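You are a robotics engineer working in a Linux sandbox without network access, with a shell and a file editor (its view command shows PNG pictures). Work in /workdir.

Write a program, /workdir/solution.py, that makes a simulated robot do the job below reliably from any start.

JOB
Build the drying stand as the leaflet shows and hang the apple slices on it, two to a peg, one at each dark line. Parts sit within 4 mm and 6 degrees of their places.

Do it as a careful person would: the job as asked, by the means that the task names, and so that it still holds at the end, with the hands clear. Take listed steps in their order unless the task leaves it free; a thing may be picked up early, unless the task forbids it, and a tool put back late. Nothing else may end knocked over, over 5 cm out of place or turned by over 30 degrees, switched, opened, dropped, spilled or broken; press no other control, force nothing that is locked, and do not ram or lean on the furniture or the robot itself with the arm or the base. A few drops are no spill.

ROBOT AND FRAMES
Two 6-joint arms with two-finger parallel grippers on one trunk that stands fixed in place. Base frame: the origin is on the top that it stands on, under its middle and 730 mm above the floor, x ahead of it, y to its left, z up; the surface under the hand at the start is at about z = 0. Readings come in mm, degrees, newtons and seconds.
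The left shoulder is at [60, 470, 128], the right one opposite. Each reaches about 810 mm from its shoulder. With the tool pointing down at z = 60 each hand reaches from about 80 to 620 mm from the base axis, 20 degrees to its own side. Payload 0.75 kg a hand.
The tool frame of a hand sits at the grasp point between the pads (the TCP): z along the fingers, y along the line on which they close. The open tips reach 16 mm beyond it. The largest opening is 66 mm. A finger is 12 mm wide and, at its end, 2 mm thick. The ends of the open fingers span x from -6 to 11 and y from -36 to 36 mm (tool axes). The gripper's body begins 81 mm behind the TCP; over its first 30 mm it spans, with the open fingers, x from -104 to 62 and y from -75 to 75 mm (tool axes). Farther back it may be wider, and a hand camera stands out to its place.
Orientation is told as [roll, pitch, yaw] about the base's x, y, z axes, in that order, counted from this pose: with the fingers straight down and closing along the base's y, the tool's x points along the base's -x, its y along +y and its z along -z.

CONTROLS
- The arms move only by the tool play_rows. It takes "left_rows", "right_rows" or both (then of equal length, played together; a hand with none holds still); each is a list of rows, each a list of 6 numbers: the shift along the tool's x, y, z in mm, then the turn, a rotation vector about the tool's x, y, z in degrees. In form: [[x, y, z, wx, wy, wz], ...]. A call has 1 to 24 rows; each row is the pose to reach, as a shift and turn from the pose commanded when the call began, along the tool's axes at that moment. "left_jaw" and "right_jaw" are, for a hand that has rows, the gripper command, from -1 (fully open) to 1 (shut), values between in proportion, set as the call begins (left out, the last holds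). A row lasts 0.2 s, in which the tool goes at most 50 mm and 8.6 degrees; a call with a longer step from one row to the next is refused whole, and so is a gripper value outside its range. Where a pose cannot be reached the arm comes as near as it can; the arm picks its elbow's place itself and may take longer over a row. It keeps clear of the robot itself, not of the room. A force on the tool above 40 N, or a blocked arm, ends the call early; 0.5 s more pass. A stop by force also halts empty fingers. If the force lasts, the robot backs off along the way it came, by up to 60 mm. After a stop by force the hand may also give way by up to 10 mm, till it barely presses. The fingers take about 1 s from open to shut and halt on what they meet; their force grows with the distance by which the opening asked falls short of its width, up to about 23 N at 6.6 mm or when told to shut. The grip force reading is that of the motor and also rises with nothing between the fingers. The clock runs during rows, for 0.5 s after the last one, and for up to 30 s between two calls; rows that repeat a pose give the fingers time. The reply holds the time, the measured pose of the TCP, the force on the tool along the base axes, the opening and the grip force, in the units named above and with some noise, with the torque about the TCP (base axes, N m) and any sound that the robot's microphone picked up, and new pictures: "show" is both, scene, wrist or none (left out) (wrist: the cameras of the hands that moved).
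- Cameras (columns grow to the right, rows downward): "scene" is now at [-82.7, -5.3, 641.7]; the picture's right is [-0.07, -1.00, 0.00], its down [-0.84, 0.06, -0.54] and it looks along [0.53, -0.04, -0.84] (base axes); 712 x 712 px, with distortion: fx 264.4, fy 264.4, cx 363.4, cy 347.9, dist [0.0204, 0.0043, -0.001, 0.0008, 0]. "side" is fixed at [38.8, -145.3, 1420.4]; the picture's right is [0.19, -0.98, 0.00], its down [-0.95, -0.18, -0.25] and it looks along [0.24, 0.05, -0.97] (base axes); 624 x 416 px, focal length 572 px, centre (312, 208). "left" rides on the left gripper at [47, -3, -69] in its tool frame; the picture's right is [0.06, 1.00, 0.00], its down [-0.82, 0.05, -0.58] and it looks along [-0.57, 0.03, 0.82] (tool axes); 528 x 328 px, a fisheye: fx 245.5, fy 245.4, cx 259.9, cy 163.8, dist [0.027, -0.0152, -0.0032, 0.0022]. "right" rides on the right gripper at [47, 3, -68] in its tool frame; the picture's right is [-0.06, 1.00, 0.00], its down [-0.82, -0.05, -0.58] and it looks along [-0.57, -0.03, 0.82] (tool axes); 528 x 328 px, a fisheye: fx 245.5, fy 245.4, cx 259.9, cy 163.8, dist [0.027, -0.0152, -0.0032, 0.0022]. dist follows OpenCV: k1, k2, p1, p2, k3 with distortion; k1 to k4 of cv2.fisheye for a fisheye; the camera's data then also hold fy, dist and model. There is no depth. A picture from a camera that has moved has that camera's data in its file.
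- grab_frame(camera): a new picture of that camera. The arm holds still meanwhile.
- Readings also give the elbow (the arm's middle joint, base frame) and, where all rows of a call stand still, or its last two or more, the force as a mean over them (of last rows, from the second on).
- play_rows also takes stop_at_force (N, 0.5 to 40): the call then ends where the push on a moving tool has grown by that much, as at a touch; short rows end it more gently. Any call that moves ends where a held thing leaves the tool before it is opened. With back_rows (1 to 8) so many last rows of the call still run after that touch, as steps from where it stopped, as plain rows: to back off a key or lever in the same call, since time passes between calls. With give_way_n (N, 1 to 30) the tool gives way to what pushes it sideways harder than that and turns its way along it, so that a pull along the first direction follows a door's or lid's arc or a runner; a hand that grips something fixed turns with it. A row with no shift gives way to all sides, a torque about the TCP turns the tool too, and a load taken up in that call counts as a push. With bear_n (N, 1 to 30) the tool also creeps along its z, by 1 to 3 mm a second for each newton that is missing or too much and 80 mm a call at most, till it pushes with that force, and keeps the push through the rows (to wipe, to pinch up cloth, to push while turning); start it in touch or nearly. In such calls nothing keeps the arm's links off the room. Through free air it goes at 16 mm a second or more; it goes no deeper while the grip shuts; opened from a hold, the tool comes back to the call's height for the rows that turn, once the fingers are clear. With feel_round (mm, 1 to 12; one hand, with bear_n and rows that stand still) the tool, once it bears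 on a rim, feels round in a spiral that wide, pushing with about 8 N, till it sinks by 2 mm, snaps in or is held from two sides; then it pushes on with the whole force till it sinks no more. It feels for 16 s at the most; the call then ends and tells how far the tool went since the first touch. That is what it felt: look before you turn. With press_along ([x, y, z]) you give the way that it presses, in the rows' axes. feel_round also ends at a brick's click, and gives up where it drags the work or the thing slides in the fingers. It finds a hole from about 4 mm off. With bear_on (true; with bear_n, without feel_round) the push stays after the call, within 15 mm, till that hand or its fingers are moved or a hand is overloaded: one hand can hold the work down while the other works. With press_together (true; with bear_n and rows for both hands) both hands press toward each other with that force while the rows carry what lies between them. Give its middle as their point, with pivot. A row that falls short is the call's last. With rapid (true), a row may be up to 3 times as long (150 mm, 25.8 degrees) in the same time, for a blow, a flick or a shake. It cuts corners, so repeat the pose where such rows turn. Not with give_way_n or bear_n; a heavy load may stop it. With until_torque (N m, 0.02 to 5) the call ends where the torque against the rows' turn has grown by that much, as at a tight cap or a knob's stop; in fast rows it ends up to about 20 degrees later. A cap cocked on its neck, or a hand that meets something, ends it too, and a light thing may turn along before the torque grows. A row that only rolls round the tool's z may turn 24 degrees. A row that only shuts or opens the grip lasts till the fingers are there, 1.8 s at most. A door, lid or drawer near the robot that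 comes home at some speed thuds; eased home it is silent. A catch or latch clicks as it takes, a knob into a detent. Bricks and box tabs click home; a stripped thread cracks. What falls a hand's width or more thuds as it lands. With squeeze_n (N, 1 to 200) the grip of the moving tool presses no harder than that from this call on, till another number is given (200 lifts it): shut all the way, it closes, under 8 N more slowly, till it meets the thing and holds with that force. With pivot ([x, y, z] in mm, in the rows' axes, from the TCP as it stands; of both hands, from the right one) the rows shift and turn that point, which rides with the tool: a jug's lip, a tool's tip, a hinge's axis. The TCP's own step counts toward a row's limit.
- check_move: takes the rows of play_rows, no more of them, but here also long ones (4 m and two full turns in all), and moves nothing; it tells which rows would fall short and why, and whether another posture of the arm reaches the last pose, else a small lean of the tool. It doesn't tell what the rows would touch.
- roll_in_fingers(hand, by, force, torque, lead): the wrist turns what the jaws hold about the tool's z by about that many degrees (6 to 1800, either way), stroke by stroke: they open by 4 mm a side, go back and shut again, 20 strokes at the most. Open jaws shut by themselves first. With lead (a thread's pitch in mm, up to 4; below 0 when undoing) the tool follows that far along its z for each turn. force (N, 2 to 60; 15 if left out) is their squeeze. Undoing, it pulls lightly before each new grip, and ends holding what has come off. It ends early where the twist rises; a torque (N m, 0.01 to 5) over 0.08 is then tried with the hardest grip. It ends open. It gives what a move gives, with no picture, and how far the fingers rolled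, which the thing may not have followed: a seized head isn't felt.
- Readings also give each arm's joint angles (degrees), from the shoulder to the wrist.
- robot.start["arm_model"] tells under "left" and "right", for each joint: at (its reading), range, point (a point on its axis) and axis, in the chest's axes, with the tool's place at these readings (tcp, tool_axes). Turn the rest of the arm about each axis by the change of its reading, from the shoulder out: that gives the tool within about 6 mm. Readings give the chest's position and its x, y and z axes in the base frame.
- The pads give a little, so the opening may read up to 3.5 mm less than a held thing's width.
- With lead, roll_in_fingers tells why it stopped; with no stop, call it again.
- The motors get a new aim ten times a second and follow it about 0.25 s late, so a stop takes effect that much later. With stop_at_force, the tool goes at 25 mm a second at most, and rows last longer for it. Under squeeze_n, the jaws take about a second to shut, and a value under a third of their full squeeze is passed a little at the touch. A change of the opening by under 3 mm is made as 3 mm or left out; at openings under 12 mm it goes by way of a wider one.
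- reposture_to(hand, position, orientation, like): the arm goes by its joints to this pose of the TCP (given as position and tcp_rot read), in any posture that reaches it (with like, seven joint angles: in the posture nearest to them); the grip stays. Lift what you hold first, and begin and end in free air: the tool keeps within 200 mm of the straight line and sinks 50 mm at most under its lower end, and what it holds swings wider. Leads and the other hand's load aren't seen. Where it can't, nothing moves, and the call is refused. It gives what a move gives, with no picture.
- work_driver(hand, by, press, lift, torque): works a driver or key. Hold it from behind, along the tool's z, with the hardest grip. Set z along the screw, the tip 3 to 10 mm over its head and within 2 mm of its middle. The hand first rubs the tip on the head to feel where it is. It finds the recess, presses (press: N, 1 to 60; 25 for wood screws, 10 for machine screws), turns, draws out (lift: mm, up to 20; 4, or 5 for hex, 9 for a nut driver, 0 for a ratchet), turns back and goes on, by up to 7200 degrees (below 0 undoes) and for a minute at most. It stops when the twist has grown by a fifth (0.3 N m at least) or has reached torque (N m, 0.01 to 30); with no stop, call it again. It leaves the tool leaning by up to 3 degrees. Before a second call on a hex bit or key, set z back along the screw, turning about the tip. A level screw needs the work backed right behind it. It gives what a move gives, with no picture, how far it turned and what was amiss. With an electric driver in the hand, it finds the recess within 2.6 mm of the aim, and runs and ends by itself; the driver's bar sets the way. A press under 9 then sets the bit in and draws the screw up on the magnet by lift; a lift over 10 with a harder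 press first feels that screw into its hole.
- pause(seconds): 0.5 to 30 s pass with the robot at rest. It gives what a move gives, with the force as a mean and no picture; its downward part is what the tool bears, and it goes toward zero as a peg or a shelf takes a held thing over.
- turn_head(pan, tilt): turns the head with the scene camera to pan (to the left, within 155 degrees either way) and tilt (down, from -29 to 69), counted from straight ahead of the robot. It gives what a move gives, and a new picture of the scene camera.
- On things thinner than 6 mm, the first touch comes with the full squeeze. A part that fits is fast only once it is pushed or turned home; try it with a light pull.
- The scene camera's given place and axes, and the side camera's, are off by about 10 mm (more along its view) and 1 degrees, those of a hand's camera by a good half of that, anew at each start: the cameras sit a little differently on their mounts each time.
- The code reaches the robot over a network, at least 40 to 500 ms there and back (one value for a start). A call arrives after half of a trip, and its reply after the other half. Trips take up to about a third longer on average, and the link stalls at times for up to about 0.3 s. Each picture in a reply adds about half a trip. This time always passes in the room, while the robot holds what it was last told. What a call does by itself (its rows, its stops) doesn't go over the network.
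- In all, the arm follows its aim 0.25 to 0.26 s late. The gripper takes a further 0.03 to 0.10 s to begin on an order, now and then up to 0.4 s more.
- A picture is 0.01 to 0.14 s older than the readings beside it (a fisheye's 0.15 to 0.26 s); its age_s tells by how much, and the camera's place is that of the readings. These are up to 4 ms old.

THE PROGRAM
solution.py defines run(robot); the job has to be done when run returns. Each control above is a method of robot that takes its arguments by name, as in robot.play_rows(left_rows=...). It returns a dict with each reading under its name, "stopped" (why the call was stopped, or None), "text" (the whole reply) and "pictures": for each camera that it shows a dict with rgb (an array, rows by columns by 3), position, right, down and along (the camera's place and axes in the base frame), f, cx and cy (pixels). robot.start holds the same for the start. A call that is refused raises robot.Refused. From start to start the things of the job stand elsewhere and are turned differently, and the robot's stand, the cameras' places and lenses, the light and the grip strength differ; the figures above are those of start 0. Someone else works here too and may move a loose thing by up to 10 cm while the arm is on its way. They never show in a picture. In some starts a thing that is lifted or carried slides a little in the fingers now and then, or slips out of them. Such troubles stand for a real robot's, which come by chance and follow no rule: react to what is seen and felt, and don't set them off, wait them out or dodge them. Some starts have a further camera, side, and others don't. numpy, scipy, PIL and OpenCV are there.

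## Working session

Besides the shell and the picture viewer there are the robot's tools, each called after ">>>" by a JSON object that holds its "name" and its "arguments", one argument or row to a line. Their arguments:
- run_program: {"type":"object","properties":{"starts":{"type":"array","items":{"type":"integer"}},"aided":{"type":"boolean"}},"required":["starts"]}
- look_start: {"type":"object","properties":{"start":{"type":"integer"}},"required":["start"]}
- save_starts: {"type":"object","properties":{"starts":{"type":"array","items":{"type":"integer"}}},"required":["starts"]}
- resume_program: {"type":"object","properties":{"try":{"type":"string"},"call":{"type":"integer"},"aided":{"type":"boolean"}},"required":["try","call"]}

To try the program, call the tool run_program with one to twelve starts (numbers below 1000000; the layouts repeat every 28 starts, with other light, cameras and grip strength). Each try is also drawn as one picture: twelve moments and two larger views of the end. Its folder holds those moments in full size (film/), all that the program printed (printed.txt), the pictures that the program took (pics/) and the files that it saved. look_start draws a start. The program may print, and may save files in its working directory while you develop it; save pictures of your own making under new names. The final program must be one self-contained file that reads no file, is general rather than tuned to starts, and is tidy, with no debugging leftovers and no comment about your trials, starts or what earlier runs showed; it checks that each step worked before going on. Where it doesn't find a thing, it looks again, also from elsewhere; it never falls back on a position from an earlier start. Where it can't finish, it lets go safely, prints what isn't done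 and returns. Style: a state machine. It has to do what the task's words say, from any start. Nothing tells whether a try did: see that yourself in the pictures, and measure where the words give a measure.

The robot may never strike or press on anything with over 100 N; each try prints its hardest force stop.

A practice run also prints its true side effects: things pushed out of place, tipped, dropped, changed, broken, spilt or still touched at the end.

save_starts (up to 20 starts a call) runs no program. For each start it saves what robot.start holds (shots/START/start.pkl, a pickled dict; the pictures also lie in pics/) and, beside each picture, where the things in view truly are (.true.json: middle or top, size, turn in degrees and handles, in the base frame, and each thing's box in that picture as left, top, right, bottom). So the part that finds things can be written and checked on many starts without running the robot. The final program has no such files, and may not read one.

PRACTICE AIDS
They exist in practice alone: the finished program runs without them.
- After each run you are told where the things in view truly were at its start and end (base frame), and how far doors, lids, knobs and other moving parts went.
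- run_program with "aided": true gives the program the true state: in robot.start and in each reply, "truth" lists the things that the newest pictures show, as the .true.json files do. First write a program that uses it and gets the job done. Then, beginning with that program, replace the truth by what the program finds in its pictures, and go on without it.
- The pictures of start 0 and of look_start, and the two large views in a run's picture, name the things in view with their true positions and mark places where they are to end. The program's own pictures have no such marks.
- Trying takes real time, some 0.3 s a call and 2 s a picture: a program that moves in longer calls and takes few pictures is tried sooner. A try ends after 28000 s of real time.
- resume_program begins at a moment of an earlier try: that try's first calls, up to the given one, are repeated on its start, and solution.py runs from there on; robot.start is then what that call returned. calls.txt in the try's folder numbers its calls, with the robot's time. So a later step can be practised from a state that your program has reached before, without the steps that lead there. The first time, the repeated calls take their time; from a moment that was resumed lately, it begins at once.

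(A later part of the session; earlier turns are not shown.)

```bash
cd /workdir; cat src/g_arms.py src/h_grips.py
```

```text
from f_plan import *

# ---------------------------------------------------------------- moving and looking

FRICTION = np.array([0.3, 0.5, 0.38, 0.16, 0.12, 0.3]) * DEG
STILL = 0.12 / JOINT_LEVERS
OPEN = 66
CAMERA_MOUNT = spread((3.6, 3.6, 6.5), 0.4)
HEAD_MOUNT = spread((7, 7, 12), 0.8)


class Trouble(Exception):
    """A step did not go as planned."""


def read_tool(reply, hand):
    rotation = Rotation.from_euler("xyz", reply[hand + "_tcp_rot"], degrees=True).as_matrix()
    return frame(rotation, reply[hand + "_position"]) @ TOOL_DOWN


class Drive:
    """Learns how far each soft joint stays off its command: by a bias, and by friction against its way."""

    def __init__(self, hand):
        self.hand, self.command, self.aim, self.way = hand, None, None, np.zeros(6)
        self.play = np.c_[np.zeros(6), FRICTION]
        self.cov = np.tile(np.diag([0.3, 0.08]) ** 2 * DEG ** 2, (6, 1, 1))

    def command_for(self, joints, way):
        return joints - sag(self.hand, joints) - self.play[:, 0] + way * self.play[:, 1]

    def learn(self, before, after, moving):
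        travel = abs(after - before) + 0.3 * np.linalg.norm(after - before)
        self.cov += np.diag([1, 0.03]) * (0.025 * DEG + 0.3 * DEG * np.sqrt(np.minimum(travel, 0.5)))[:, None, None] ** 2
        rows = np.c_[np.ones(6), -self.way]
        surprise = self.command_for(after, self.way) - self.command
        lever = np.einsum("jab,jb->ja", self.cov, rows)
        gain = moving[:, None] * lever / ((lever * rows).sum(1) + (0.08 * DEG) ** 2)[:, None]
        self.play += gain * surprise[:, None]
        self.play[:, 1] = np.clip(self.play[:, 1], 0.2 * FRICTION, 3 * FRICTION)
        self.cov -= gain[:, :, None] * lever[:, None]


class Body:
    """The robot's arms, grippers and cameras, in terms of where the tools truly are."""

    def __init__(self, robot, world):
        self.robot, self.world = robot, world
        self.drives = {hand: Drive(hand) for hand in HANDS}
        self.read(robot.start)

    def read(self, reply):
        self.reply = reply
        for hand in HANDS:
            self.world.read_joints(hand, solve(hand, read_tool(reply, hand)))
            self.world.opening[hand] = reply[hand + "_grip_width"]

    def anchor(self, hand, joints):
        """Commands a posture outright, so that the command is known again."""
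        drive = self.drives[hand]
        command = drive.command_for(joints, 0)
        tool = forward(hand, command)
        angles = Rotation.from_matrix((tool @ TOOL_DOWN)[:3, :3]).as_euler("xyz", degrees=True)
        self.read(self.robot.reposture_to(hand=hand, position=tool[:3, 3].tolist(), orientation=angles.tolist(),
                                          like=np.insert(command * MIRROR[hand] / DEG, 2, 0).tolist()))
        drive.command, drive.aim, drive.way = command, joints, np.zeros(6)

    def play(self, hand, commands, **options):
        drive = self.drives[hand]
        for first in range(0, len(commands), 24):
            part = np.array(commands[first:first + 24])
            rows = [untwist(step) / np.repeat([1, DEG], 3) for step in inverse(forward(hand, drive.command)) @ forward(hand, part)]
            self.read(self.robot.play_rows(**{hand + "_rows": np.array(rows).tolist()},
                                           **(options if first + 24 >= len(commands) else {})))
            drive.command = part[-1]
            if self.reply["stopped"] or "out of reach" in self.reply["text"]:
                drive.command = None
                raise Trouble(f"the {hand} arm was stopped: {self.reply['stopped'] or 'out of reach'}")

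    def follow(self, hand, postures, speed, free=True, **options):
        """Moves through postures, as the joints should read them, by at most speed mm in a row.

        A free move starts from where the arm is and teaches its drive; one in contact goes on from the last aim.
        """
        drive = self.drives[hand]
        if drive.command is None:
            self.anchor(hand, self.world.joints[hand])
        before = self.world.joints[hand]
        commands, moving = [drive.command], np.zeros(6, bool)
        for last, joints in zip([before if free else drive.aim, *postures], postures):
            if leeway(joints) < min(-2.5, leeway(last) - 0.5):
                raise Trouble(f"the {hand} arm can't reach there")
            moving |= abs(joints - last) > STILL
            drive.way = np.where(abs(joints - last) > STILL, np.sign(joints - last), drive.way * moving)
            commands.append(drive.command_for(joints, drive.way))
        drive.aim = postures[-1]
        self.play(hand, paced(hand, np.array(commands), speed) + [commands[-1]] * 2, **options)
        if free:
            drive.learn(before, self.world.joints[hand], moving)

    def slide(self, hand, tool, speed=12, free=True, **options):
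        """Moves the tool straight to a pose."""
        start = self.world.true_tool(hand, self.world.joints[hand] if free else self.drives[hand].aim)
        self.follow(hand, [self.world.joints_for(hand, pose) for pose in between(start, tool)], speed, free, **options)

    def settle(self, hand, tool, spot=np.eye(4), within=(0.7, 0.7, 1.2)):
        """Slides to a pose and corrects what the soft joints leave, till a spot of the tool is within so many mm."""
        for attempt in range(10):
            miss = untwist(inverse(tool @ spot) @ self.world.pose(hand) @ spot)
            if max(np.linalg.norm(miss[:3] / within), np.linalg.norm(miss[3:]) / (0.6 * DEG)) < 1 + attempt / 10:
                break
            self.slide(hand, tool)

    def creep(self, hand, tool, spot, within):
        """Goes on toward a pose with no joint turning back, so that none jumps about within its play.

        The errors of a spot of the tool are weighed against each other by the twist that is within bounds.
        """
        drive, joints = self.drives[hand], self.world.joints[hand]
        miss = untwist(inverse(self.world.pose(hand) @ spot) @ tool @ spot)
        motion = adjoint(inverse(spot)) @ jacobian(hand, joints) * drive.way
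        step = drive.way * nnls(motion / within[:, None], miss / within)[0]
        drive.play[:, 0] += drive.command_for(joints, drive.way) - drive.command
        drive.aim, command = joints + step, drive.command + step
        self.play(hand, paced(hand, np.array([drive.command, command]), 3) + [command] * 2)

    def travel(self, hand, tool, ignore=(), **options):
        """Moves the tool to a pose on a way that keeps clear of everything."""
        world = self.world
        space = Space(world, hand, world.opening[hand], ignore)
        route = space.route(solve(hand, world.pose(hand)), solve(hand, tool))
        if route is None:
            raise Trouble(f"the {hand} arm finds no free way")
        way = np.concatenate([np.linspace(a, b, int(abs(b - a).max() / 0.15) + 2)[1:] for a, b in zip(route, route[1:])])
        self.follow(hand, [world.joints_for(hand, pose) for pose in forward(hand, way)],
                    28 if world.children(hand) else 40, **options)

    def relax(self, hand):
        """Takes the pull off the joints, so that the arm stays where it is."""
        self.drives[hand].aim = self.world.joints[hand]
        self.follow(hand, [self.world.joints[hand]], 12, False)

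    def grip(self, hand, opening, squeeze=200):
        self.play(hand, [self.drives[hand].command] * 5, squeeze_n=squeeze, **{hand + "_jaw": max(1 - 2 * opening / OPEN, -1)})

    def picture(self, camera):
        """A picture from the head, or from a hand that stands still."""
        if camera == "scene":
            picture = Picture(self.robot.grab_frame(camera=camera)["pictures"][camera])
            self.world.head = picture.pose
            return picture
        hand = self.world.parent[camera]
        self.play(hand, [self.drives[hand].command], show="wrist")
        picture = Picture(self.reply["pictures"][hand])
        picture.hide_fingers(inverse(self.world.seat[camera]), self.world.opening[hand])
        return picture


def paced(hand, commands, speed):
    """Rows along a path of commands that start and end gently."""
    tools = forward(hand, commands)
    steps = [max(distance, 6.5 * angle, 1e-6) for distance, angle in map(gap, tools, tools[1:])]
    along = np.r_[0, np.cumsum(np.maximum(steps, abs(np.diff(commands, axis=0)).max(1) * 200))]
    count = int(np.ceil(along[-1] / speed)) + 2 * (along[-1] > 2 * speed)
    strides = np.minimum(np.minimum(np.arange(1, count + 1), np.arange(count, 0, -1)) / 3, 1)
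    marks = np.cumsum(strides) / strides.sum() * along[-1]
    return list(np.stack([np.interp(marks, along, column) for column in commands.T], 1))
from g_arms import *

# ---------------------------------------------------------------- places, grips and the choice between them

HANG = CORE_RADIUS - PEG_RADIUS
UP, FRONT = np.array([0, 0, 1.0]), np.array([0, -1.0, 0])
HALF_TURNS = turn(Z, np.array([0, np.pi]))
ROLLS = turn(Y, np.arange(0, 360, 15) * DEG)
SYMMETRIES = {"foot": HALF_TURNS[:1], "mast": HALF_TURNS, "bar": np.r_[HALF_TURNS, HALF_TURNS @ turn(X, np.pi)],
              "peg": ROLLS, "slice": np.r_[ROLLS, ROLLS @ HALF_TURNS[1]]}

# A part goes to its seat on the place named "on"; it meets that part "depth" before, coming from the side "out".
# It first stops "aside" of that line where it would hide its place from the hand's camera.
Place = collections.namedtuple("Place", "kind on seat out depth aside", defaults=[np.zeros(3)])
PLACES = {"socket": Place("mast", "ground", shift(0, SOCKET_Y, BOARD_TOP), UP, SOCKET_TOP - BOARD_TOP),
          "fork": Place("bar", "socket", shift(z=FORK_FLOOR + 15), UP, MAST_HEIGHT - FORK_FLOOR, 30 * FRONT)}
for hole, hole_x in enumerate(HOLES, 1):
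    PLACES[f"hole {hole}"] = Place("peg", "fork", shift(hole_x, -12), FRONT, TENON)
    for row, line in zip(("inner", "outer"), DARK_LINES):
        PLACES[f"{row} line of peg {hole}"] = Place("slice", f"hole {hole}", shift(0, -line, -HANG), FRONT,
                                                    PEG_LENGTH - line + SLICE_HALF)
STAND_OFF = 20
SLANTS = collections.defaultdict(lambda: (0,), slice=(0, -20, 20))


def working_order(foot):
    """The places in the leaflet's order: far pegs first, and slices in turns that keep the bar in balance."""
    first, last = np.linalg.norm(carry(foot, [(HOLES[0], 0, 0), (HOLES[-1], 0, 0)]) - SHOULDER["right"], axis=1)
    holes = (1, 2, 3, 4) if first > last else (4, 3, 2, 1)
    return (["socket", "fork"] + [f"hole {hole}" for hole in holes]
            + [f"{row} line of peg {holes[i]}" for row in ("inner", "outer") for i in (2, 0, 3, 1)])


def way_in(place, copy, slant, out):
    """A part's pose on its base while it is so far out. A slice is held clear of its peg, and may start slanted."""
    offset = place.out * out + place.aside * (out >= place.depth + STAND_OFF) + UP * HANG * (place.kind == "slice")
    return shift(*offset) @ place.seat @ copy @ turn(X, slant * DEG * np.clip(out / place.depth, 0, 1))


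# The tool's pose on a part, the part's width there, the opening to come with, and whether it leaves the joint free.
Grip = collections.namedtuple("Grip", "pose width opening cost fits")


def make_grip(point, side, lean, short, width, opening, cost, fits=True, way=UPRIGHT):
    """From above a part that lies this way, turned by side and leant about the closing line; short of the point."""
    pose = shift(*point) @ inverse(way) @ turn(Z, side * DEG) @ TOOL_DOWN @ turn(Y, lean * DEG) @ shift(z=-short)
    return Grip(pose, width, opening, cost, fits)


def blindness(y, side, lean):
    """The cost of a grip on a peg whose camera doesn't see well beyond the tenon."""
    return 7 if side > 0 or y < -50 else max(TENON + 14 - y - 50 / np.cos(lean * DEG), 0) / 3


GRIPS = {
    "mast": [make_grip((0, 0, 124), 0, lean, 8, 36, 62, cost)
             for lean, cost in ((-30, 2), (-15, 0.5), (0, 0), (10, 1), (75, 3), (90, 3))]
    + [make_grip((0, 0, height), side, lean, 8, width, 62, 3, lean > 70)
       for height in (70, 95) for side, width in ((0, 36), (90, 24)) for lean in (-90, -60, 45, 60, 75, 90)],
    "bar": [make_grip((x, 0, 2), 0, lean, 8, 24, 52, abs(lean) / 30 + (x < 0) * 2)
            for x in (30, -30) for lean in (-45, -30, -15, 0, 15, 30, 45)]
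    + [make_grip((x, 0, 0), 0, lean, 8, 30, 56, 5, False, ON_SIDE) for x in (35, -35) for lean in (-30, 0, 30)],
    "peg": [make_grip((0, y, 0), side, lean, short, 11, 28, blindness(y, side, lean) + abs(lean - 40) / 25 + short / 4, y > -50)
            for y in (-21, -34, -74) for side in (-90, 90) for lean in (-35, -20, 0, 15, 30, 38, 45, 60) for short in (6, 12)],
    "slice": [make_grip((0, 0, 21), 0, lean, short, 8, 24, cost) for lean, short, cost in ((-30, 9, 2), (0, 9, 0), (30, 9, 2), (0, 13, 4))]
    + [make_grip((0, 0, 21.2), 0, lean, 14, 20, 30, 5, False, ON_SIDE) for lean in (-20, 0, 20)]}

Plan = collections.namedtuple("Plan", "cost hand grip copy slant", defaults=[None, 0])
PASSING, LIFT = 8, 45


def rate(space, tools, needs):
    """The cost of each row of tool poses, whose columns need these clearances; infinite where it can't be done."""
    joints = solve(space.hand, tools)
    room = leeway(joints).min(1)
    costs = np.where(room > 0, (np.maximum(25 - room, 0) / 8) ** 2 + (tools[:, 0, Z, Z] + 1), np.inf)
    for column, need in enumerate(needs):
        alive = np.isfinite(costs)
        spare = space.clearance(joints[alive, column]) - need
        costs[alive] += np.where(spare > 0, (np.maximum(4 - spare, 0) / 3) ** 2, np.inf)
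    return costs


def rate_grips(world, hand, name, grips, poses):
    """The costs, by grip and row of poses, of holding a part at each pose of a row.

    The hand backs off from the first pose; the last one need only be within reach.
    """
    costs = np.full((len(grips), len(poses)), np.inf)
    for opening in {grip.opening for grip in grips}:
        chosen = [i for i, grip in enumerate(grips) if grip.opening == opening]
        tools = (poses @ np.array([grips[i].pose for i in chosen])[:, None, None]).reshape(-1, *poses.shape[1:])
        tools = np.concatenate([tools[:, :1] @ shift(z=np.array([-25, -60])), tools], 1)
        space = Space(world, hand, opening, world.family(name), other_arm=False)
        costs[chosen] = rate(space, tools, (1, 3) + (0.5,) * (poses.shape[1] - 1)).reshape(len(chosen), -1)
    return costs


def rate_takes(world, hand, name, grips):
    """The costs, by grip and symmetric copy, of lifting a part from where it is."""
    lifts = shift(z=np.array([0, LIFT, -3]))
    return rate_grips(world, hand, name, grips, lifts @ (world.pose(name) @ SYMMETRIES[kind_of(name)])[:, None])


def rate_places(world, hand, name, grips, place, base):
    """The costs, by grip, slant and symmetric copy, of bringing a part home."""
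    costs = []
    for slant in SLANTS[place.kind]:
        poses = [base @ way_in(place, SYMMETRIES[place.kind], slant, out)
                 for out in (0, place.depth, place.depth + STAND_OFF, -8)]
        costs.append(rate_grips(world, hand, name, grips, np.stack(poses, 1)) + abs(slant) / 8)
    return np.stack(costs, 1) + np.array([0 if grip.fits else np.inf for grip in grips])[:, None, None]


def crowding(kind, giver):
    """The costs, by a taker's grip and its symmetric copy, of its nearness to a giver that holds the part so."""
    distances = []
    for grip in GRIPS[kind]:
        balls = gripper_balls(grip.opening)
        tools = inverse(giver.pose) @ SYMMETRIES[kind] @ grip.pose
        distances.append((gripper_shape(giver.opening).distance(carry(tools, balls[:, :3])) - balls[:, 3]).min(-1))
    distances = np.array(distances)
    return np.where(distances > 10, (np.maximum(35 - distances, 0) / 10) ** 2, np.inf)


@functools.lru_cache(None)
def pair_costs(kind):
    return np.array([crowding(kind, grip).min(1) for grip in GRIPS[kind]])


def rate_onward(world, name, place, base, passes):
    """The costs, by hand and grip, of getting a part home with so many hand-overs at the most."""
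    grips = GRIPS[place.kind]
    own = np.array([grip.cost for grip in grips])
    costs = {hand: rate_places(world, hand, name, grips, place, base).min((1, 2)) + own for hand in HANDS}
    for _ in range(passes):
        costs = {hand: np.minimum(costs[hand], PASSING + own / 2 + (costs[OTHER[hand]] + pair_costs(place.kind)).min(1))
                 for hand in HANDS}
    return costs


def plan_picking(world, name, place, base):
    """The best way to pick a part for a place, where it goes with that hand or by way of the other."""
    grips, plans = GRIPS[place.kind], []
    for hand, onward in rate_onward(world, name, place, base, 2).items():
        costs = rate_takes(world, hand, name, grips) + onward[:, None]
        best, copy = np.unravel_index(costs.argmin(), costs.shape)
        plans.append(Plan(costs.min(), hand, grips[best], SYMMETRIES[place.kind][copy]))
    return min(plans, key=lambda plan: plan.cost)


def plan_putting(world, hand, name, grip, place, base):
    """The best way on for a part that a hand holds: with that hand, or with another grip of the other."""
    own = rate_places(world, hand, name, [grip], place, base)[0]
    passing = PASSING + rate_onward(world, name, place, base, 1)[OTHER[hand]] + crowding(place.kind, grip).min(1)
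    slant, copy = np.unravel_index(own.argmin(), own.shape)
    return min(Plan(own.min(), hand, grip, SYMMETRIES[place.kind][copy], SLANTS[place.kind][slant]),
               Plan(passing.min(), OTHER[hand], GRIPS[place.kind][passing.argmin()]), key=lambda plan: plan.cost)


def plan_retaking(world, name, place, base):
    """The best way to take hold of a part that sits near its seat."""
    grips, plans = GRIPS[place.kind], []
    for hand in HANDS:
        costs = rate_places(world, hand, name, grips, place, base)[:, 0] + [[grip.cost] for grip in grips]
        best, copy = np.unravel_index(costs.argmin(), costs.shape)
        plans.append(Plan(costs.min(), hand, grips[best], SYMMETRIES[place.kind][copy]))
    return min(plans, key=lambda plan: plan.cost)


def plan_laying(world, hand, name, grip, origin):
    """A pose to leave a held part at: where it came from, or else on a free spot of the table."""
    kind = kind_of(name)
    spots = np.array(list(itertools.product(range(180, 560, 60), range(-480, 500, 80), (10,))), float)
    room = np.min([inside_outline(world.table, spots)] + [SHAPES[kind_of(other)].distance(carry(inverse(world.pose(other)), spots))
                                                          for other in world.things() if other != name], 0)
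    spots = spots[np.argsort(abs(np.linalg.norm(spots - SHOULDER[hand], axis=1) - 400) / 4 - np.minimum(room, 150))[:5]]
    laid = [shift(*spot[:2]) @ turn(Z, yaw * DEG) @ way for spot in spots for yaw in range(0, 360, 45) for way in LYING[kind]]
    for choices in ([origin], *(shift(z=drop) @ laid for drop in (0, 7, 15, 25, 40))):
        poses = (np.array(choices)[:, None] @ SYMMETRIES[kind]).reshape(-1, 4, 4)
        costs = rate_grips(world, hand, name, [grip], shift(z=np.array([0, LIFT, -3])) @ poses[:, None])[0]
        if np.isfinite(costs.min()):
            return poses[costs.argmin()]
    return None


ATTITUDES = np.array([turn(Z, way * DEG) @ turn(Y, tilt * DEG) @ turn(Z, (roll - way) * DEG) @ TOOL_DOWN
                      for tilt in (0, 20, 40, 60) for way in range(0, 360, 30 if tilt else 360) for roll in range(0, 360, 30)])
SIGHT = np.array([-np.sin(20 * DEG), 0, np.cos(20 * DEG)])


def plan_view(world, hand, point, distance, side):
    """A tool pose whose camera sees a point from that far, and as nearly as may be from that side."""
    sights = ATTITUDES[:, :3, :3] @ SIGHT
    tools = frame(position=point - distance * sights) @ ATTITUDES @ shift(*-world.seat[hand + " camera"][:3, 3])
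    space = Space(world, hand, world.opening[hand])
    costs = (rate(space, tools[:, None], (TRAVEL_MARGIN + 8,)) + 20 * (1 + sights @ unit(np.array(side, float)))
             + np.linalg.norm((solve(hand, tools) - world.joints[hand]) * JOINT_LEVERS, axis=1) / 300)
    for best in np.argsort(costs)[:40]:
        eye = shift(*(distance * sights[best] - point))
        depth, _ = cast([(shape, eye @ pose) for shape, pose in space.bodies], sights[best][None])
        if np.isfinite(costs[best]) and depth[0] > distance - 50:
            return tools[best]
    return None


def plan_meeting(world, giver, name, held, grip):
    """Where two hands best meet with a part: the giver's tool pose and the taker's symmetric copy of its grip."""
    taker, kind = OTHER[giver], kind_of(name)
    holds = world.seat[name] @ SYMMETRIES[kind] @ grip.pose
    crowded = crowding(kind, held)[[other is grip for other in GRIPS[kind]]][0]
    spots = shift(*np.array(list(itertools.product((260, 340), (-60, 60), (250, 310)))).T)
    gives = (spots[:, None] @ ATTITUDES).reshape(-1, 4, 4)
    costs = rate(Space(world, giver, world.opening[giver], other_arm=False), gives[:, None], (30,))
    chosen = np.argsort(costs)[:300]
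    gives, costs = gives[chosen], costs[chosen, None] + crowded
    takes = (gives[:, None] @ holds)[np.isfinite(costs)]
    costs[np.isfinite(costs)] += rate(Space(world, taker, grip.opening, [name], other_arm=False),
                                      np.stack([takes, takes @ shift(z=-60)], 1), (25, 25))
    best, copy = np.unravel_index(costs.argmin(), costs.shape)
    return (gives[best], SYMMETRIES[kind][copy]) if np.isfinite(costs[best, copy]) else None
```

```bash
cd /workdir; cat src/a_geometry.py; cat dev/hook.py; cat dev/stub.py; cat dev/sm.py
```

```text
"""Builds the apple drying stand and hangs the slices on it.

Lengths are in mm, angles in radians unless named otherwise, poses are 4x4 matrices.
The cameras match edge models of the parts; a Kalman filter turns the matches into the poses
of the parts and the errors of the arms and cameras; a state machine plans and makes the moves.
"""
import collections
import enum
import functools
import itertools

import cv2
import numpy as np
from scipy.optimize import nnls
from scipy.sparse.csgraph import dijkstra
from scipy.spatial import cKDTree
from scipy.spatial.transform import Rotation

# ---------------------------------------------------------------- geometry

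X, Y, Z = 0, 1, 2
DEG = np.pi / 180
RANDOM = np.random.default_rng(1)


def frame(rotation=np.eye(3), position=(0, 0, 0)):
    rotation, position = np.asarray(rotation, float), np.asarray(position, float)
    pose = np.zeros(np.broadcast_shapes(rotation.shape[:-2], position.shape[:-1]) + (4, 4))
    pose[..., :3, :3], pose[..., :3, 3], pose[..., 3, 3] = rotation, position, 1
    return pose


def shift(x=0, y=0, z=0):
    return frame(position=np.stack(np.broadcast_arrays(x, y, z), -1))


def turn(axis, angle):
    pose = np.zeros(np.shape(angle) + (4, 4)) + np.eye(4)
    a, b = (axis + 1) % 3, (axis + 2) % 3
    pose[..., a, a] = pose[..., b, b] = np.cos(angle)
    pose[..., b, a], pose[..., a, b] = np.sin(angle), -np.sin(angle)
    return pose


def inverse(pose):
    back = np.swapaxes(pose[..., :3, :3], -1, -2)
    return frame(back, -(back @ pose[..., :3, 3:])[..., 0])


def carry(pose, points):
    """The points of a frame, told in the frame that its pose is given in."""
    return np.asarray(points, float) @ np.swapaxes(pose[..., :3, :3], -1, -2) + pose[..., None, :3, 3]


def twist(step):
    """The pose of a shift and a rotation vector."""
    return frame(Rotation.from_rotvec(step[..., 3:]).as_matrix(), step[..., :3])


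def untwist(pose):
    return np.r_[pose[:3, 3], Rotation.from_matrix(pose[:3, :3]).as_rotvec()]


def adjoint(pose):
    """Takes a small twist from the pose's own frame to the outer one."""
    rotation, matrix = pose[:3, :3], np.zeros((6, 6))
    matrix[:3, :3] = matrix[3:, 3:] = rotation
    matrix[:3, 3:] = np.cross(pose[:3, 3], rotation.T).T
    return matrix


def spread(shifts, degrees):
    """The covariance of a twist with these standard deviations."""
    return np.diag(np.r_[np.ones(3) * shifts, np.ones(3) * degrees * DEG] ** 2)


def gap(a, b):
    """The distance and the angle in degrees between two poses."""
    step = untwist(inverse(a) @ b)
    return np.linalg.norm(step[:3]), np.linalg.norm(step[3:]) / DEG


def between(a, b, step=8, degrees=3):
    """Evenly spaced poses on the straight way from a (left out) to b."""
    whole = untwist(inverse(a) @ b)
    distance, angle = gap(a, b)
    count = int(max(1, np.ceil(distance / step), np.ceil(angle / degrees)))
    return np.array([a @ twist(whole * (i + 1) / count) for i in range(count)])


def unit(vectors):
    return vectors / (np.linalg.norm(vectors, axis=-1, keepdims=True) + 1e-12)


# ---------------------------------------------------------------- arm kinematics

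HANDS = ("right", "left")
OTHER = {"right": "left", "left": "right"}
SHOULDER = {"right": np.array([60, -470, 128.0]), "left": np.array([60, 470, 128.0])}
MIRROR = {"right": np.ones(6), "left": np.array([-1, 1, 1, -1, 1, -1.0])}
UPPER_ARM, ELBOW_OFFSET, FOREARM, HAND_LENGTH = 300, 59.55, 300, 199.8
JOINT_AXES = (Z, Y, Y, X, Y, X)
JOINT_SEATS = (shift(), shift(), shift(ELBOW_OFFSET, 0, UPPER_ARM) @ turn(Y, -np.pi / 2),
               shift(FOREARM), shift(), shift())
TOOL_SEAT = shift(HAND_LENGTH) @ turn(Y, np.pi / 2)
LOWEST = np.array([-150, -95, 24, -170, 12, -170]) * DEG
HIGHEST = np.array([150, 66, 160, 170, 120, 170]) * DEG
TOOL_DOWN = turn(Y, np.pi)


def links(hand, joints):
    """The frames of the six joints and, last, of the tool."""
    pose, frames = shift(*SHOULDER[hand]), []
    for index, (seat, axis) in enumerate(zip(JOINT_SEATS, JOINT_AXES)):
        pose = pose @ seat @ turn(axis, joints[..., index])
        frames.append(pose)
    return frames + [pose @ TOOL_SEAT]


def forward(hand, joints):
    return links(hand, joints)[-1]


def jacobian(hand, joints):
    """The tool's twist, in its own frame, for a turn of each joint."""
    *frames, tool = links(hand, joints)
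    back = inverse(tool)
    return np.stack([adjoint(back @ f)[:, 3 + axis] for f, axis in zip(frames, JOINT_AXES)], 1)


def solve(hand, tool):
    """The joint angles for tool poses, with the elbow up and the wrist bent down."""
    wrist = tool[..., :3, 3] - HAND_LENGTH * tool[..., :3, 2] - SHOULDER[hand]
    upper, lean = np.hypot(UPPER_ARM, ELBOW_OFFSET), np.arctan2(ELBOW_OFFSET, UPPER_ARM)
    cosine = np.clip(((wrist ** 2).sum(-1) - upper ** 2 - FOREARM ** 2) / (2 * upper * FOREARM), -1, 1)
    bend, waist = np.arccos(cosine), np.arctan2(wrist[..., 1], wrist[..., 0])
    lift = (np.arctan2(np.hypot(wrist[..., 0], wrist[..., 1]), wrist[..., 2]) - lean
            - np.arctan2(FOREARM * np.sin(bend), upper + FOREARM * cosine))
    rest = inverse(turn(Z, waist) @ turn(Y, lift + bend + lean - np.pi / 2)) @ tool @ inverse(TOOL_SEAT)
    return np.stack([waist, lift, bend + lean, np.arctan2(rest[..., 1, 0], -rest[..., 2, 0]),
                     np.arccos(np.clip(rest[..., 0, 0], -1, 1)),
                     np.arctan2(rest[..., 0, 1], rest[..., 0, 2])], -1)


def leeway(joints):
    """Degrees to the nearest limit of the joints' working ranges; below zero where out of reach.

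    Near full stretch a degree of the elbow gains little reach, and so counts less.
    """
    above, below = (joints - LOWEST) / DEG, (HIGHEST - joints) / DEG
    above[..., 2] *= np.clip(0.25 + above[..., 2] / 80, 0.4, 1)
    return np.minimum(above, below).min(-1)


def sag(hand, joints):
    """How far the arm's weight turns each joint off its command."""
    *frames, tool = links(hand, joints)
    elbow, wrist = frames[2][:3, 3], frames[3][:3, 3]
    weights = ((2, 8.0, 0.3 * SHOULDER[hand] + 0.7 * elbow), (3, 7.4, (elbow + wrist) / 2),
               (6, 8.8, carry(tool, [(-10, 0, -110)])[0]))
    torque = np.zeros(6)
    for bearers, weight, middle in weights:
        for j in range(bearers):
            torque[j] += frames[j][:3, JOINT_AXES[j]] @ np.cross(middle - frames[j][:3, 3], (0, 0, -weight))
    return torque / 1000 * np.array([0, 0.135, 0.165, 0.6, 0.3, 0]) * DEG
"""development wrapper: checkpoints, look dumps, terse log"""
import sys,os,glob,pickle,time,traceback
sys.path[:0]=['/workdir/src','/workdir/dev','/workdir']
import numpy as np, i_job as J
from dv import overlay,show
import cv2
class Rec:
    def __init__(s,r): s.r=r;s.start=r.start;s.Refused=r.Refused;s.n=0;s.log=[];s.clock=r.start['clock'];s.truth=None
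    def __getattr__(s,name):
        f=getattr(s.r,name)
        def g(**k):
            r=f(**k);s.n+=1;s.clock=r.get('clock',s.clock)
            if r.get('truth'): s.truth=r['truth']
            s.log.append((s.n,name,k,{a:b for a,b in r.items() if a not in('pictures','arm_model')}));return r
        return g
F=None
def P(*a): print(*a,file=F);F.flush()
def run(robot,stop=None,dump=True,tweak=None):
    global F
    F=open('log.txt','w');rec=Rec(robot);job=None;os.makedirs('ck',exist_ok=True);os.makedirs('lk',exist_ok=True)
    if robot.start['clock']>0.05:
        for f in sorted(glob.glob('/workdir/runs/*/ck/*.pkl'),key=os.path.getmtime,reverse=True):
            if abs(float(f.split('_')[-1][:-4])-robot.start['clock'])<0.06:
                rec.n,job=pickle.load(open(f,'rb'))
                if np.allclose(job.body.reply['right_position'],robot.start.get('right_position',job.body.reply['right_position']),atol=1): break
                job=None
        if job is None: print('no checkpoint',robot.start['clock']);return
        job.body.robot=rec;P('resumed',f)
    else: job=J.Job(rec)
    m0=J.World.match;cnt=[0]
    def match(W,cam,pic,names,*a,**k):
        before=pickle.dumps(W) if dump else None;t=time.time()
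        sup=m0(W,cam,pic,names,*a,**k);cnt[0]+=1
        P('   m%d c%d %s'%(cnt[0],rec.n,cam[0]),' '.join('%s:%.2f'%(n.replace('slice','s').replace('peg','p'),v) for n,v in sup.items()))
        if dump and (not a or dump>1):
            if not hasattr(pic,'file'):
                pic.file=os.path.abspath('lk/p%03d.pkl'%cnt[0]);d=dict(pic.__dict__,blurred={},rgb=pic.rgb.astype(np.uint8));pickle.dump(d,open(pic.file,'wb'))
            pickle.dump((before,cam,pic.file,names,{k:v for k,v in zip('p s e'.split(),W.state()[:3])},rec.truth),open('lk/m%03d.pkl'%cnt[0],'wb'))
        return sup
    J.World.match=match;J.print=P
    l0=J.Drive.learn
    def learn(d,b,a,mv):
        e=J.untwist(J.inverse(J.forward(d.hand,d.aim))@J.forward(d.hand,a))
        P('      c%d %s moved %.1f miss %.2f mm %.2f deg'%(rec.n,d.hand[0],J.gap(J.forward(d.hand,b),J.forward(d.hand,a))[0],np.linalg.norm(e[:3]),np.linalg.norm(e[3:])/J.DEG),((a-d.aim)/J.DEG).round(2),d.way.astype(int));l0(d,b,a,mv)
    J.Drive.learn=learn
    def offset(j): return J.untwist(J.inverse(j.world.pose(j.base)@j.place.seat)@j.world.pose(j.part)@J.inverse(j.plan.copy)@J.shift(*J.TIPS[j.place.kind]))/np.repeat([1,J.DEG],3)-np.r_[J.TIPS[j.place.kind],0,0,0]
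    g0=J.Job.gauge
    def gauge(j):
        r=g0(j);P('    ',offset(j).round(1),j.body.reply[j.hand+'_wrist_force']);return r
    J.Job.gauge=gauge
    l1=J.Job.locate
    def locate(j,h):
        r=l1(j,h);P('seated' if r>=J.IN_PLACE else 'unseen',(J.untwist(J.inverse(j.place.seat)@j.world.seat[j.part])/np.repeat([1,J.DEG],3)).round(1));return r
    J.Job.locate=locate
    if tweak: tweak(job)
    t0=time.time()
    try:
        while job.state!=J.State.DONE:
            job.body.robot=None;job.picture=None;job.body.reply={k:v for k,v in job.body.reply.items() if k!='pictures' or job.state==J.State.PREPARE}
            pickle.dump((rec.n,job),open('ck/%04d_%s_%.1f.pkl'%(rec.n,job.state.name,rec.clock),'wb'));job.body.robot=rec
            P('== c%d t%.0f real%.0f %s %s %s %s'%(rec.n,rec.clock,time.time()-t0,job.state.name,job.part,job.goal,job.hand))
            if stop and stop(job): break
            if job.state in(J.State.PUSH,J.State.THREAD): P('push',offset(job).round(1))
            job.step()
    except Exception: P(traceback.format_exc());print(traceback.format_exc()[-400:])
    pickle.dump(rec.log,open('calls.pkl','wb'))
    P('undone',job.undone());print('undone',job.undone(),'end',job.state.name,len(job.filled)-1,'calls',rec.n,'real %.0f'%(time.time()-t0))
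import sys
sys.path.insert(0, '/workdir/dev')
import hook


def run(robot):
    hook.run(robot)
"""terse summary of a run's log"""
import sys,glob,re
for d in sorted(sum((glob.glob(f'/workdir/runs/{a}*') for a in sys.argv[1:]),[])):
    print('#',d.split('/')[-1]);line='';lastm=''
    for l in open(d+'/log.txt'):
        l=l.rstrip()
        if l.startswith('=='):
            w=l.split();st=w[4]
            if st in('PICK','ADJUST'): print(line);line=f'{w[1]} '+'ADJUST '*(st=='ADJUST')+''.join(x[0] if not x.isdigit() else x for x in w[6:-1] if x not in('line','of','peg'))+' '
            elif st=='DECIDE': line+=w[-1][0].upper()
            elif st in('HAND_OVER','LINE_UP','PUSH','THREAD','RECOVER','SEEK','CHECK','WITHDRAW','PUT_DOWN','INSPECT','GIVE_UP'): line+={'HAND_OVER':'>','LINE_UP':' l','PUSH':'p','THREAD':'t'}.get(st,' '+st)
        elif re.match(r' +m\d+ ',l): lastm=l.strip()
        elif re.match(r' +c\d+ |push',l): pass
        elif l.startswith('     ['):
            v=[float(x) for x in l[l.index('[')+1:l.index(']')].split()];line+='%.0f,'%(v[2] if re.match(r'c\d+ (ADJUST )?[sf] ',line) else -v[1])
        elif l.startswith('seated'): line+=' '+re.sub(r' +',' ',l[7:])
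        elif l.startswith('unseen'): line+=' unseen<'+lastm[:60]+'>'
        else: line+='\n   !! '+l[:150]+(' <'+lastm[:110]+'>' if 'should be' in l else '')+'\n   '
    print(line)
```

```bash
cd /workdir; ls runs | tail -20; python dev/sm.py 027 | cut -c1-420
```

```text
022_start59
022_start60
022_start61
022_start62
022_start63
022_start64
023_start58
024_start58
025_start58
025_start61
026_start56
026_start62
027_start65
027_start66
027_start67
027_start68
027_start69
027_start70
027_start71
027_start72
# 027_start65

c22 s R lp22,p10,p-2, [-0.1 0. -1.6 0. -0.3 0.3]
c56 f R lp29,18,p5,p-0, [-0.2 0. -0.1 0.1 -0. 0.1]
c95 h1 L lp17,p10,p2,p0, [ 0.1 -1.1 0. -0.6 0. 0.8]
c131 h2 L lp22,13,p6,p0, [ 0. -0.6 0. 0.7 -0. 0.1]
c166 h3 L>R lp18,p10,p0, [ 0. -0.2 -0. 1.4 -0. 0. ]
c216 h4 L>R lp16,p7,p0, [-0.2 -0.5 0. 1.5 -0. -0.3] INSPECT
c277 i3 R lt6, [-0.3 -0.4 -0. -0.1 0. -0.4]
c306 i1 R lt6, [-0. -0.5 -0.1 -0.3 0. 0.5]
c337 i4 R lt6, [-0.6 1.8 -0.2 1. 0. 1.2]
c368 i2 R lt6, [-0.2 0. -0.1 0.3 0. 0.1]
c400 o3 R
   !! Trouble in BRING: the slice1 is not where it should be <m235 c416 r s1:0.48>
    RECOVERR lt6, [-0.1 1. -0.1 0.8 0. 0.3]
c442 o1 R lt6, [-1. 1.1 -0. -0.3 0. 0.1]
c473 o4 R lt5, [ 0.7 -1.1 -0.1 -0.7 0. 0.1]
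c503 o2 R lt6, [-0.3 0.3 0. -1.4 0. -1. ] INSPECT
   !! undone []
   
# 027_start66

c22 s R lp25,p15,p9,4,p4,
   !! Trouble in PUSH: the foot is not where it should be <m98 c62 r mast:0.78>
    RECOVER WITHDRAW [ 0. 0. -1.2 -0.4 -0.1 0.1]
c70 f R lp20,p10,p1, [-0. 0.3 11.8 -0.4 4.3 -0.1] CHECK [ 0.1 -0.1 0.4 0.4 0.5 0.3]
c105 h1 L lp18,p14,p10,8,p3,p0, [ 0. -0.8 0. -0.1 -0. -0.1]
c144 h2 L lp11,p2,p0, [ 0.2 -0.6 0.1 1.1 -0. 1.8]
c174 h3 L>R lp21,17,p10,p1, [-0.2 -1. -0. 1.7 0. -0.1]
c232 h4 L>R lp17,p8,p0, [ 0. -0.9 0. 0.9 -0. 0.2] INSPECT
c293 i3 R lt6, [ 0. 0.3 -0.1 0.6 -0. 0.1]
c325 i1 R lt6, [ 0.2 0.7 -0.3 0.3 0. -0.5]
c356 i4 R lt7, [-0.6 0.5 -0. -0.3 0. 0.2]
c389 i2 R lt6, [-0.5 0.8 -0. -0. 0. -0.5]
c418 o3 R lt5, [ 1.1 -0.6 -0.2 -0.2 0. -0.2]
c448 o1 R lt6, [ 0.5 -0.6 -0.1 0.2 0. -0.5]
c479 o4 R lt6, [-0.6 1.5 -0.1 -0.7 0. -0. ]
c508 o2 R lt7, [ 0.1 0.9 -0.1 -0.4 0. -0.3] INSPECT
   !! undone []
   
# 027_start67

c23 s R lp21,p5,p-1, [ 0.1 0. -1.2 -0. -0.1 0.1]
c57 f R lp17,p5,p1, [-0.1 0.1 -0.3 -0.3 0.4 -0.1]
c90 h1 R lp17,p13,p8,p3,p0, [-0.1 -0.3 0.1 2. 0. -0.5]
c127 h2 R lp15,p7,p1, [-0. -0.8 0.1 1.6 -0. -0.8]
c158 h3 L lp16,p9,p1, [ 0. -1.1 -0.1 1.6 -0. -0.5]
c193 h4 L lp15,p9,p1, [ 0.1 -1.5 -0. 1.5 -0. -1.1] INSPECT
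c235 i3 R lt7, [-0.4 1.1 0. 0.1 0. -0.5]
c266 i1 R lt5, [-0.7 0.7 0. -0.5 0. -0.1]
c296 i4 R
   !! Trouble in BRING: the right arm was stopped: stopped in row 17 (right hand): the held thing left the tool; the commanded pose is now the measured one
    RECOVER SEEK
c331 i4 L>R lt5, [ 0.1 -0.3 -0.1 0.9 0. -2.1]
c381 i2 R lt6, [-0.6 0.5 0.2 0.3 -0. 0.7]
c413 o3 R lt6, [ 0.2 1.2 -0. -0.1 0. 0. ]
c445 o1 R lt5, [ 0.1 -1.2 -0.2 -0.6 0. 1.1]
c476 o4 R lt6, [ 0.1 1.5 -0.1 -0. -0. -0.1]
c505 o2 R lt6, [ 0.2 0.9 -0.1 -0.9 0. 0. ] INSPECT
   !! undone []
   
# 027_start68

c24 s R lp16,p2,p-1, [-0. 0.1 -0.8 -0.1 0.2 0.2]
c57 f 
   !! Trouble in PICK: the bar is not where it should be <m79 c64 r bar:0.00>
    RECOVER SEEK
c80 f R lp20,p7,p-0, [-0.3 -0.3 -0.3 0.4 -0.1 -0.1]
c113 h1 L lp20,p13,p5,p0, [ 0.2 -0.5 0. 1.1 0. 2. ]
c147 h2 R lp17,p10,p2,p0, [-0. -0.7 0. 0.6 -0. 0.2]
c182 h3 R lp17,p11,p4,p0, [ 0. -0.6 0. 1.6 -0. 0.3]
c216 h4 
   !! Trouble in PICK: the right arm can't reach there
    RECOVERR lp20,22, WITHDRAW42, lp14,p6,p0, [ 0.2 -0.5 0.1 1.3 -0. -0.1] INSPECT
c278 i3 R lt8, [ 0.3 0.3 -0. -0.5 0. 1.4]
c309 i1 R lt6, [-0.8 0.5 0.1 -0.4 0. 0.4]
c339 i4 R lt7, [ 0.4 1.3 -0.1 0.5 -0. -0.2]
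c370 i2 R lt6, [ 0.5 -0.2 -0.1 -0.1 0. 0.4]
c401 o3 R lt6, [ 1. 0.5 -0.2 -0.9 -0. 0.5]
c430 o1 R lt4, [-0. 0.6 0. 0.6 0. -0.8]
c463 o4 R lt6, [ 0.1 0.7 -0.1 -0. 0. 0.1]
c492 o2 R lt7, [-0.3 1.3 -0.1 -0.8 0. 0.3] INSPECT CHECK [ 1.1 2. -0.3 -0.7 -0. 0.3] [ 1.3 1.5 -0.2 -0.3 0. 0.3] [ 1.2 1.9 -0.3 0.8 -0. -0.1]
   !! undone []
   
# 027_start69

c24 s L lp23,p11,p-1, [ 0.1 0.2 -1. -0. -0.2 -0.2]
c60 f R lp17,p0, [ 0.1 0.1 -0.1 -0.2 0.1 -0.2]
c92 h4 L lp20,19,p12,p4,p0, [ 0. -0.9 -0. 1.5 -0. -1.1]
c131 h3 L lp16,p6,p0, [ 0. -0.5 -0. 1.7 -0. 1. ]
c163 h2 L>R lp20,20,p16,p10,p3,p0, [-0.1 -0.4 -0. 1.6 0. -0.5]
c226 h1 L>R lp17,p10,p2,p0, [-0.1 -0.5 -0.1 1.6 -0. 1.2] INSPECT
c285 i2 R lt7, [-0.6 0.1 -0. 0.2 0. 0.6]
c314 i4 R lt5, [ 0.1 -0.6 -0. -0.3 0. -2.2]
c343 i1 R lt6, [-0.4 -0.3 -0.1 0.6 0. 0.3]
c373 i3 R lt6, [-0.3 0.4 -0.1 -0.5 0. -0.2]
c403 o2 R lt5, [-0.7 -1.2 -0.2 -1. 0. 0.2]
c434 o4 R lt6, [0.1 0.8 0.1 0.7 0. 1. ]
c464 o1 R lt5, [-0.7 -0.8 -0.2 -0.3 0. -0.8]
c494 o3 R lt5, [-0.1 0.1 -0.1 -0.8 0. 0. ] INSPECT CHECK [-0.1 -1.6 -0. 3. 0. -0.9] CHECK [ 1.1 0. -0. -1.4 0. -3. ] [ 0.9 -0.8 0. -0.8 0. -3.6] [ 1.4 -0.9 0.1 -1. 0. -3.5]
   !! undone []
   
# 027_start70

c22 s R lp30,22,p13,p1, [ 0.1 0. -0.8 0.1 -0.1 0.6]
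c60 f R lp17,p6,p-1, [-0.5 0.4 0.1 -0.6 0.5 -0.1]
c91 h4 L lp21,22, WITHDRAW40, lp23, WITHDRAW36, lp23, WITHDRAW40, lp22,11,p5,p1, [-0. -1.5 0. 1.3 -0. -1.8]
c170 h3 L lp14,p4,p1, [ 0. -1. -0.1 1. 0. -0.8]
c203 h2 L>R lp16,p10,p2,p1, [-0.1 -0.9 -0. 2.7 0. 0.5]
c256 h1 L>R lp17,p10,p1,p-0, [ 0.1 -0.4 -0. 2.4 0. 1.2] INSPECT
c316 i2 R lt5, [ 0.1 0.3 -0.1 0.1 0. -0.1]
c347 i4 R lt7, [ 0.3 0.9 -0. 0.8 0. 1.1]
c377 i1 R lt6, [ 0.2 -0.2 -0. 0.4 0. 0.2]
c405 i3 R lt7, [-0.3 2.5 -0.2 2. -0. 1.8]
c436 o2 R lt5, [ 0.3 0. -0.1 -0.2 0. -0.2]
c466 o4 R lt7, [ 0. -0. -0.2 -0.4 0. -1.5]
c494 o1 R lt6, [ 0.6 -0. 0.2 0.1 0. -0.2]
c523 o3 R lt6, [0.5 1.8 0.1 1. 0. 0.4] INSPECT CHECK [ 0.1 -3. -0.1 3.8 0. 0.9] [-0. -2.7 -0.1 3.4 -0. 1.2] [ 0.2 -2.6 -0.1 3.3 0. 1. ] CHECK [ 0.3 -1.8 -0.1 3. -0. 2.2]
   !! undone []
   
# 027_start71

c26 s R lp23,p11,p-1, [-0. -0.1 -1. 0.1 -0.7 0.4]
c56 f R lp17,p7,p7,7,p7,7, [ 0.1 0.2 0.4 -0.4 -0.1 -0. ]
c99 h1 R lp21,20,p12,p5,p0, [-0.1 -0.4 0.1 1.8 -0. -0.9]
c135 h2 R lp15,p7,p0, [-0.1 -0.3 0.1 1.8 0. -0. ]
c166 h3 L>R lp15,p8,p1,p0, [-0. -0.7 -0. 1.8 -0. -1.7]
c223 h4 L lp22,24, WITHDRAW44, lp15,p
   !! Trouble in PUSH: the left arm can't reach there
    RECOVER WITHDRAW34, lp23, WITHDRAW43, lp17,p9,p
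   !! Trouble in PUSH: the left arm can't reach there
    RECOVER WITHDRAW35, lp24, WITHDRAW42, lp15,p
   !! Trouble in PUSH: the left arm can't reach there
    RECOVER WITHDRAW36, lp22,24, WITHDRAW42, lp23, WITHDRAW39, lp23, WITHDRAW41, lp23, WITHDRAW38, l
   !! Trouble in LINE_UP: the left arm can't reach there
    RECOVERL PUT_DOWN SEEK
c411 h4 L>R lp15,p6,p0, [ 0.1 -0.5 -0.1 1.2 0. 0.9] INSPECT
c468 i3 R lt5, [-0.1 0.6 -0. 0.5 0. -0.3]
c499 i1 R lt7, [ 0.1 0.2 -0.2 0.2 0. -0.6]
c529 i4 R lt6, [ 0.3 -0.4 -0.1 0.8 0. -0.2]
c558 i2 R lt5, [-0. -1.5 -0. 0.2 0. 1.8]
c587 o3 R lt7, [-0.6 -0.4 -0. -1.5 0. 0.3]
c618 o1 R lt5, [ 0.4 0.8 -0.3 -0.3 0. -0.2]
c649 o4 R lt5, [-0.3 -0.8 -0.1 -1.1 0. -0.2]
c679 o2 R lt6, [ 0.2 0.5 -0.2 -0. 0. 0.3] INSPECT CHECK [-0.2 -1.9 0. 3.1 0. 0.3] CHECK [ 0. -1.5 -0.1 3. -0. -1.9] [-0.1 -1.1 -0.1 2.6 -0. -1.1] CHECK [-0.5 -0.4 -0.1 -1.1 0. 1.6]
   !! undone []
   
# 027_start72

c23 s L lp22,p21,17,p8,p2,p5,0, [-0.1 -0.1 -1.1 0.1 -0. -0.2]
c65 f 
   !! Trouble in PICK: the left arm finds no free way
    RECOVER SEEK
c79 f L lp22,p15,16,p12,12, WITHDRAW [ 0. -0. -0.2 -0. 0.1 -0.1]
c119 h4 R lp20,19,p13,p6,p-0, [ 0.2 -0.1 0.1 1.5 -0. 1.2]
c161 h3 L>R lp22,22, WITHDRAW40, lp16,p8,p0, [ 0. -0.3 -0. 1.4 -0. 0.4]
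c230 h2 L lp16,p8,p1, [ 0.1 -0.2 -0. 1.8 0. 0.9]
c267 h1 L lp16,p8,p1, [-0.1 -1.1 -0. 1.4 0. -0.5] INSPECT
c306 i2 R lt7, unseen<m272 c335 r s3:0.01> CHECK [ 0.1 3.2 -0.7 -1.2 0. -0.7] [ 0.6 3.1 -0.3 -0.3 0. -0.3] [ 0.7 3.2 -0.4 -0.6 0. -0.6]
c343 ADJUST i2 -4,t6, [0.6 2.2 0. 1. 0. 1.5]
c364 i4 R lt7, [ 0.2 0. -0.1 -0.3 0. 0.7]
c393 i1 R lt6, [-0. -0.3 -0. 0. 0. -0. ]
c422 i3 R lt7, [-0.1 0.6 -0.1 0.3 0. 0.1]
c452 o2 R lt5, [ 0.8 -0.7 -0.1 -1.2 0. 0.3]
c481 o4 R lt6, [ 1.3 -0.7 0.1 -0.4 0. -0.2]
c510 o1 R lt7, [ 0.3 1. -0.1 -0.2 0. -0.2]
c539 o3 R lt6, [ 0.2 1.6 -0.1 0.3 0. 0.4] INSPECT
   !! undone []
   
```

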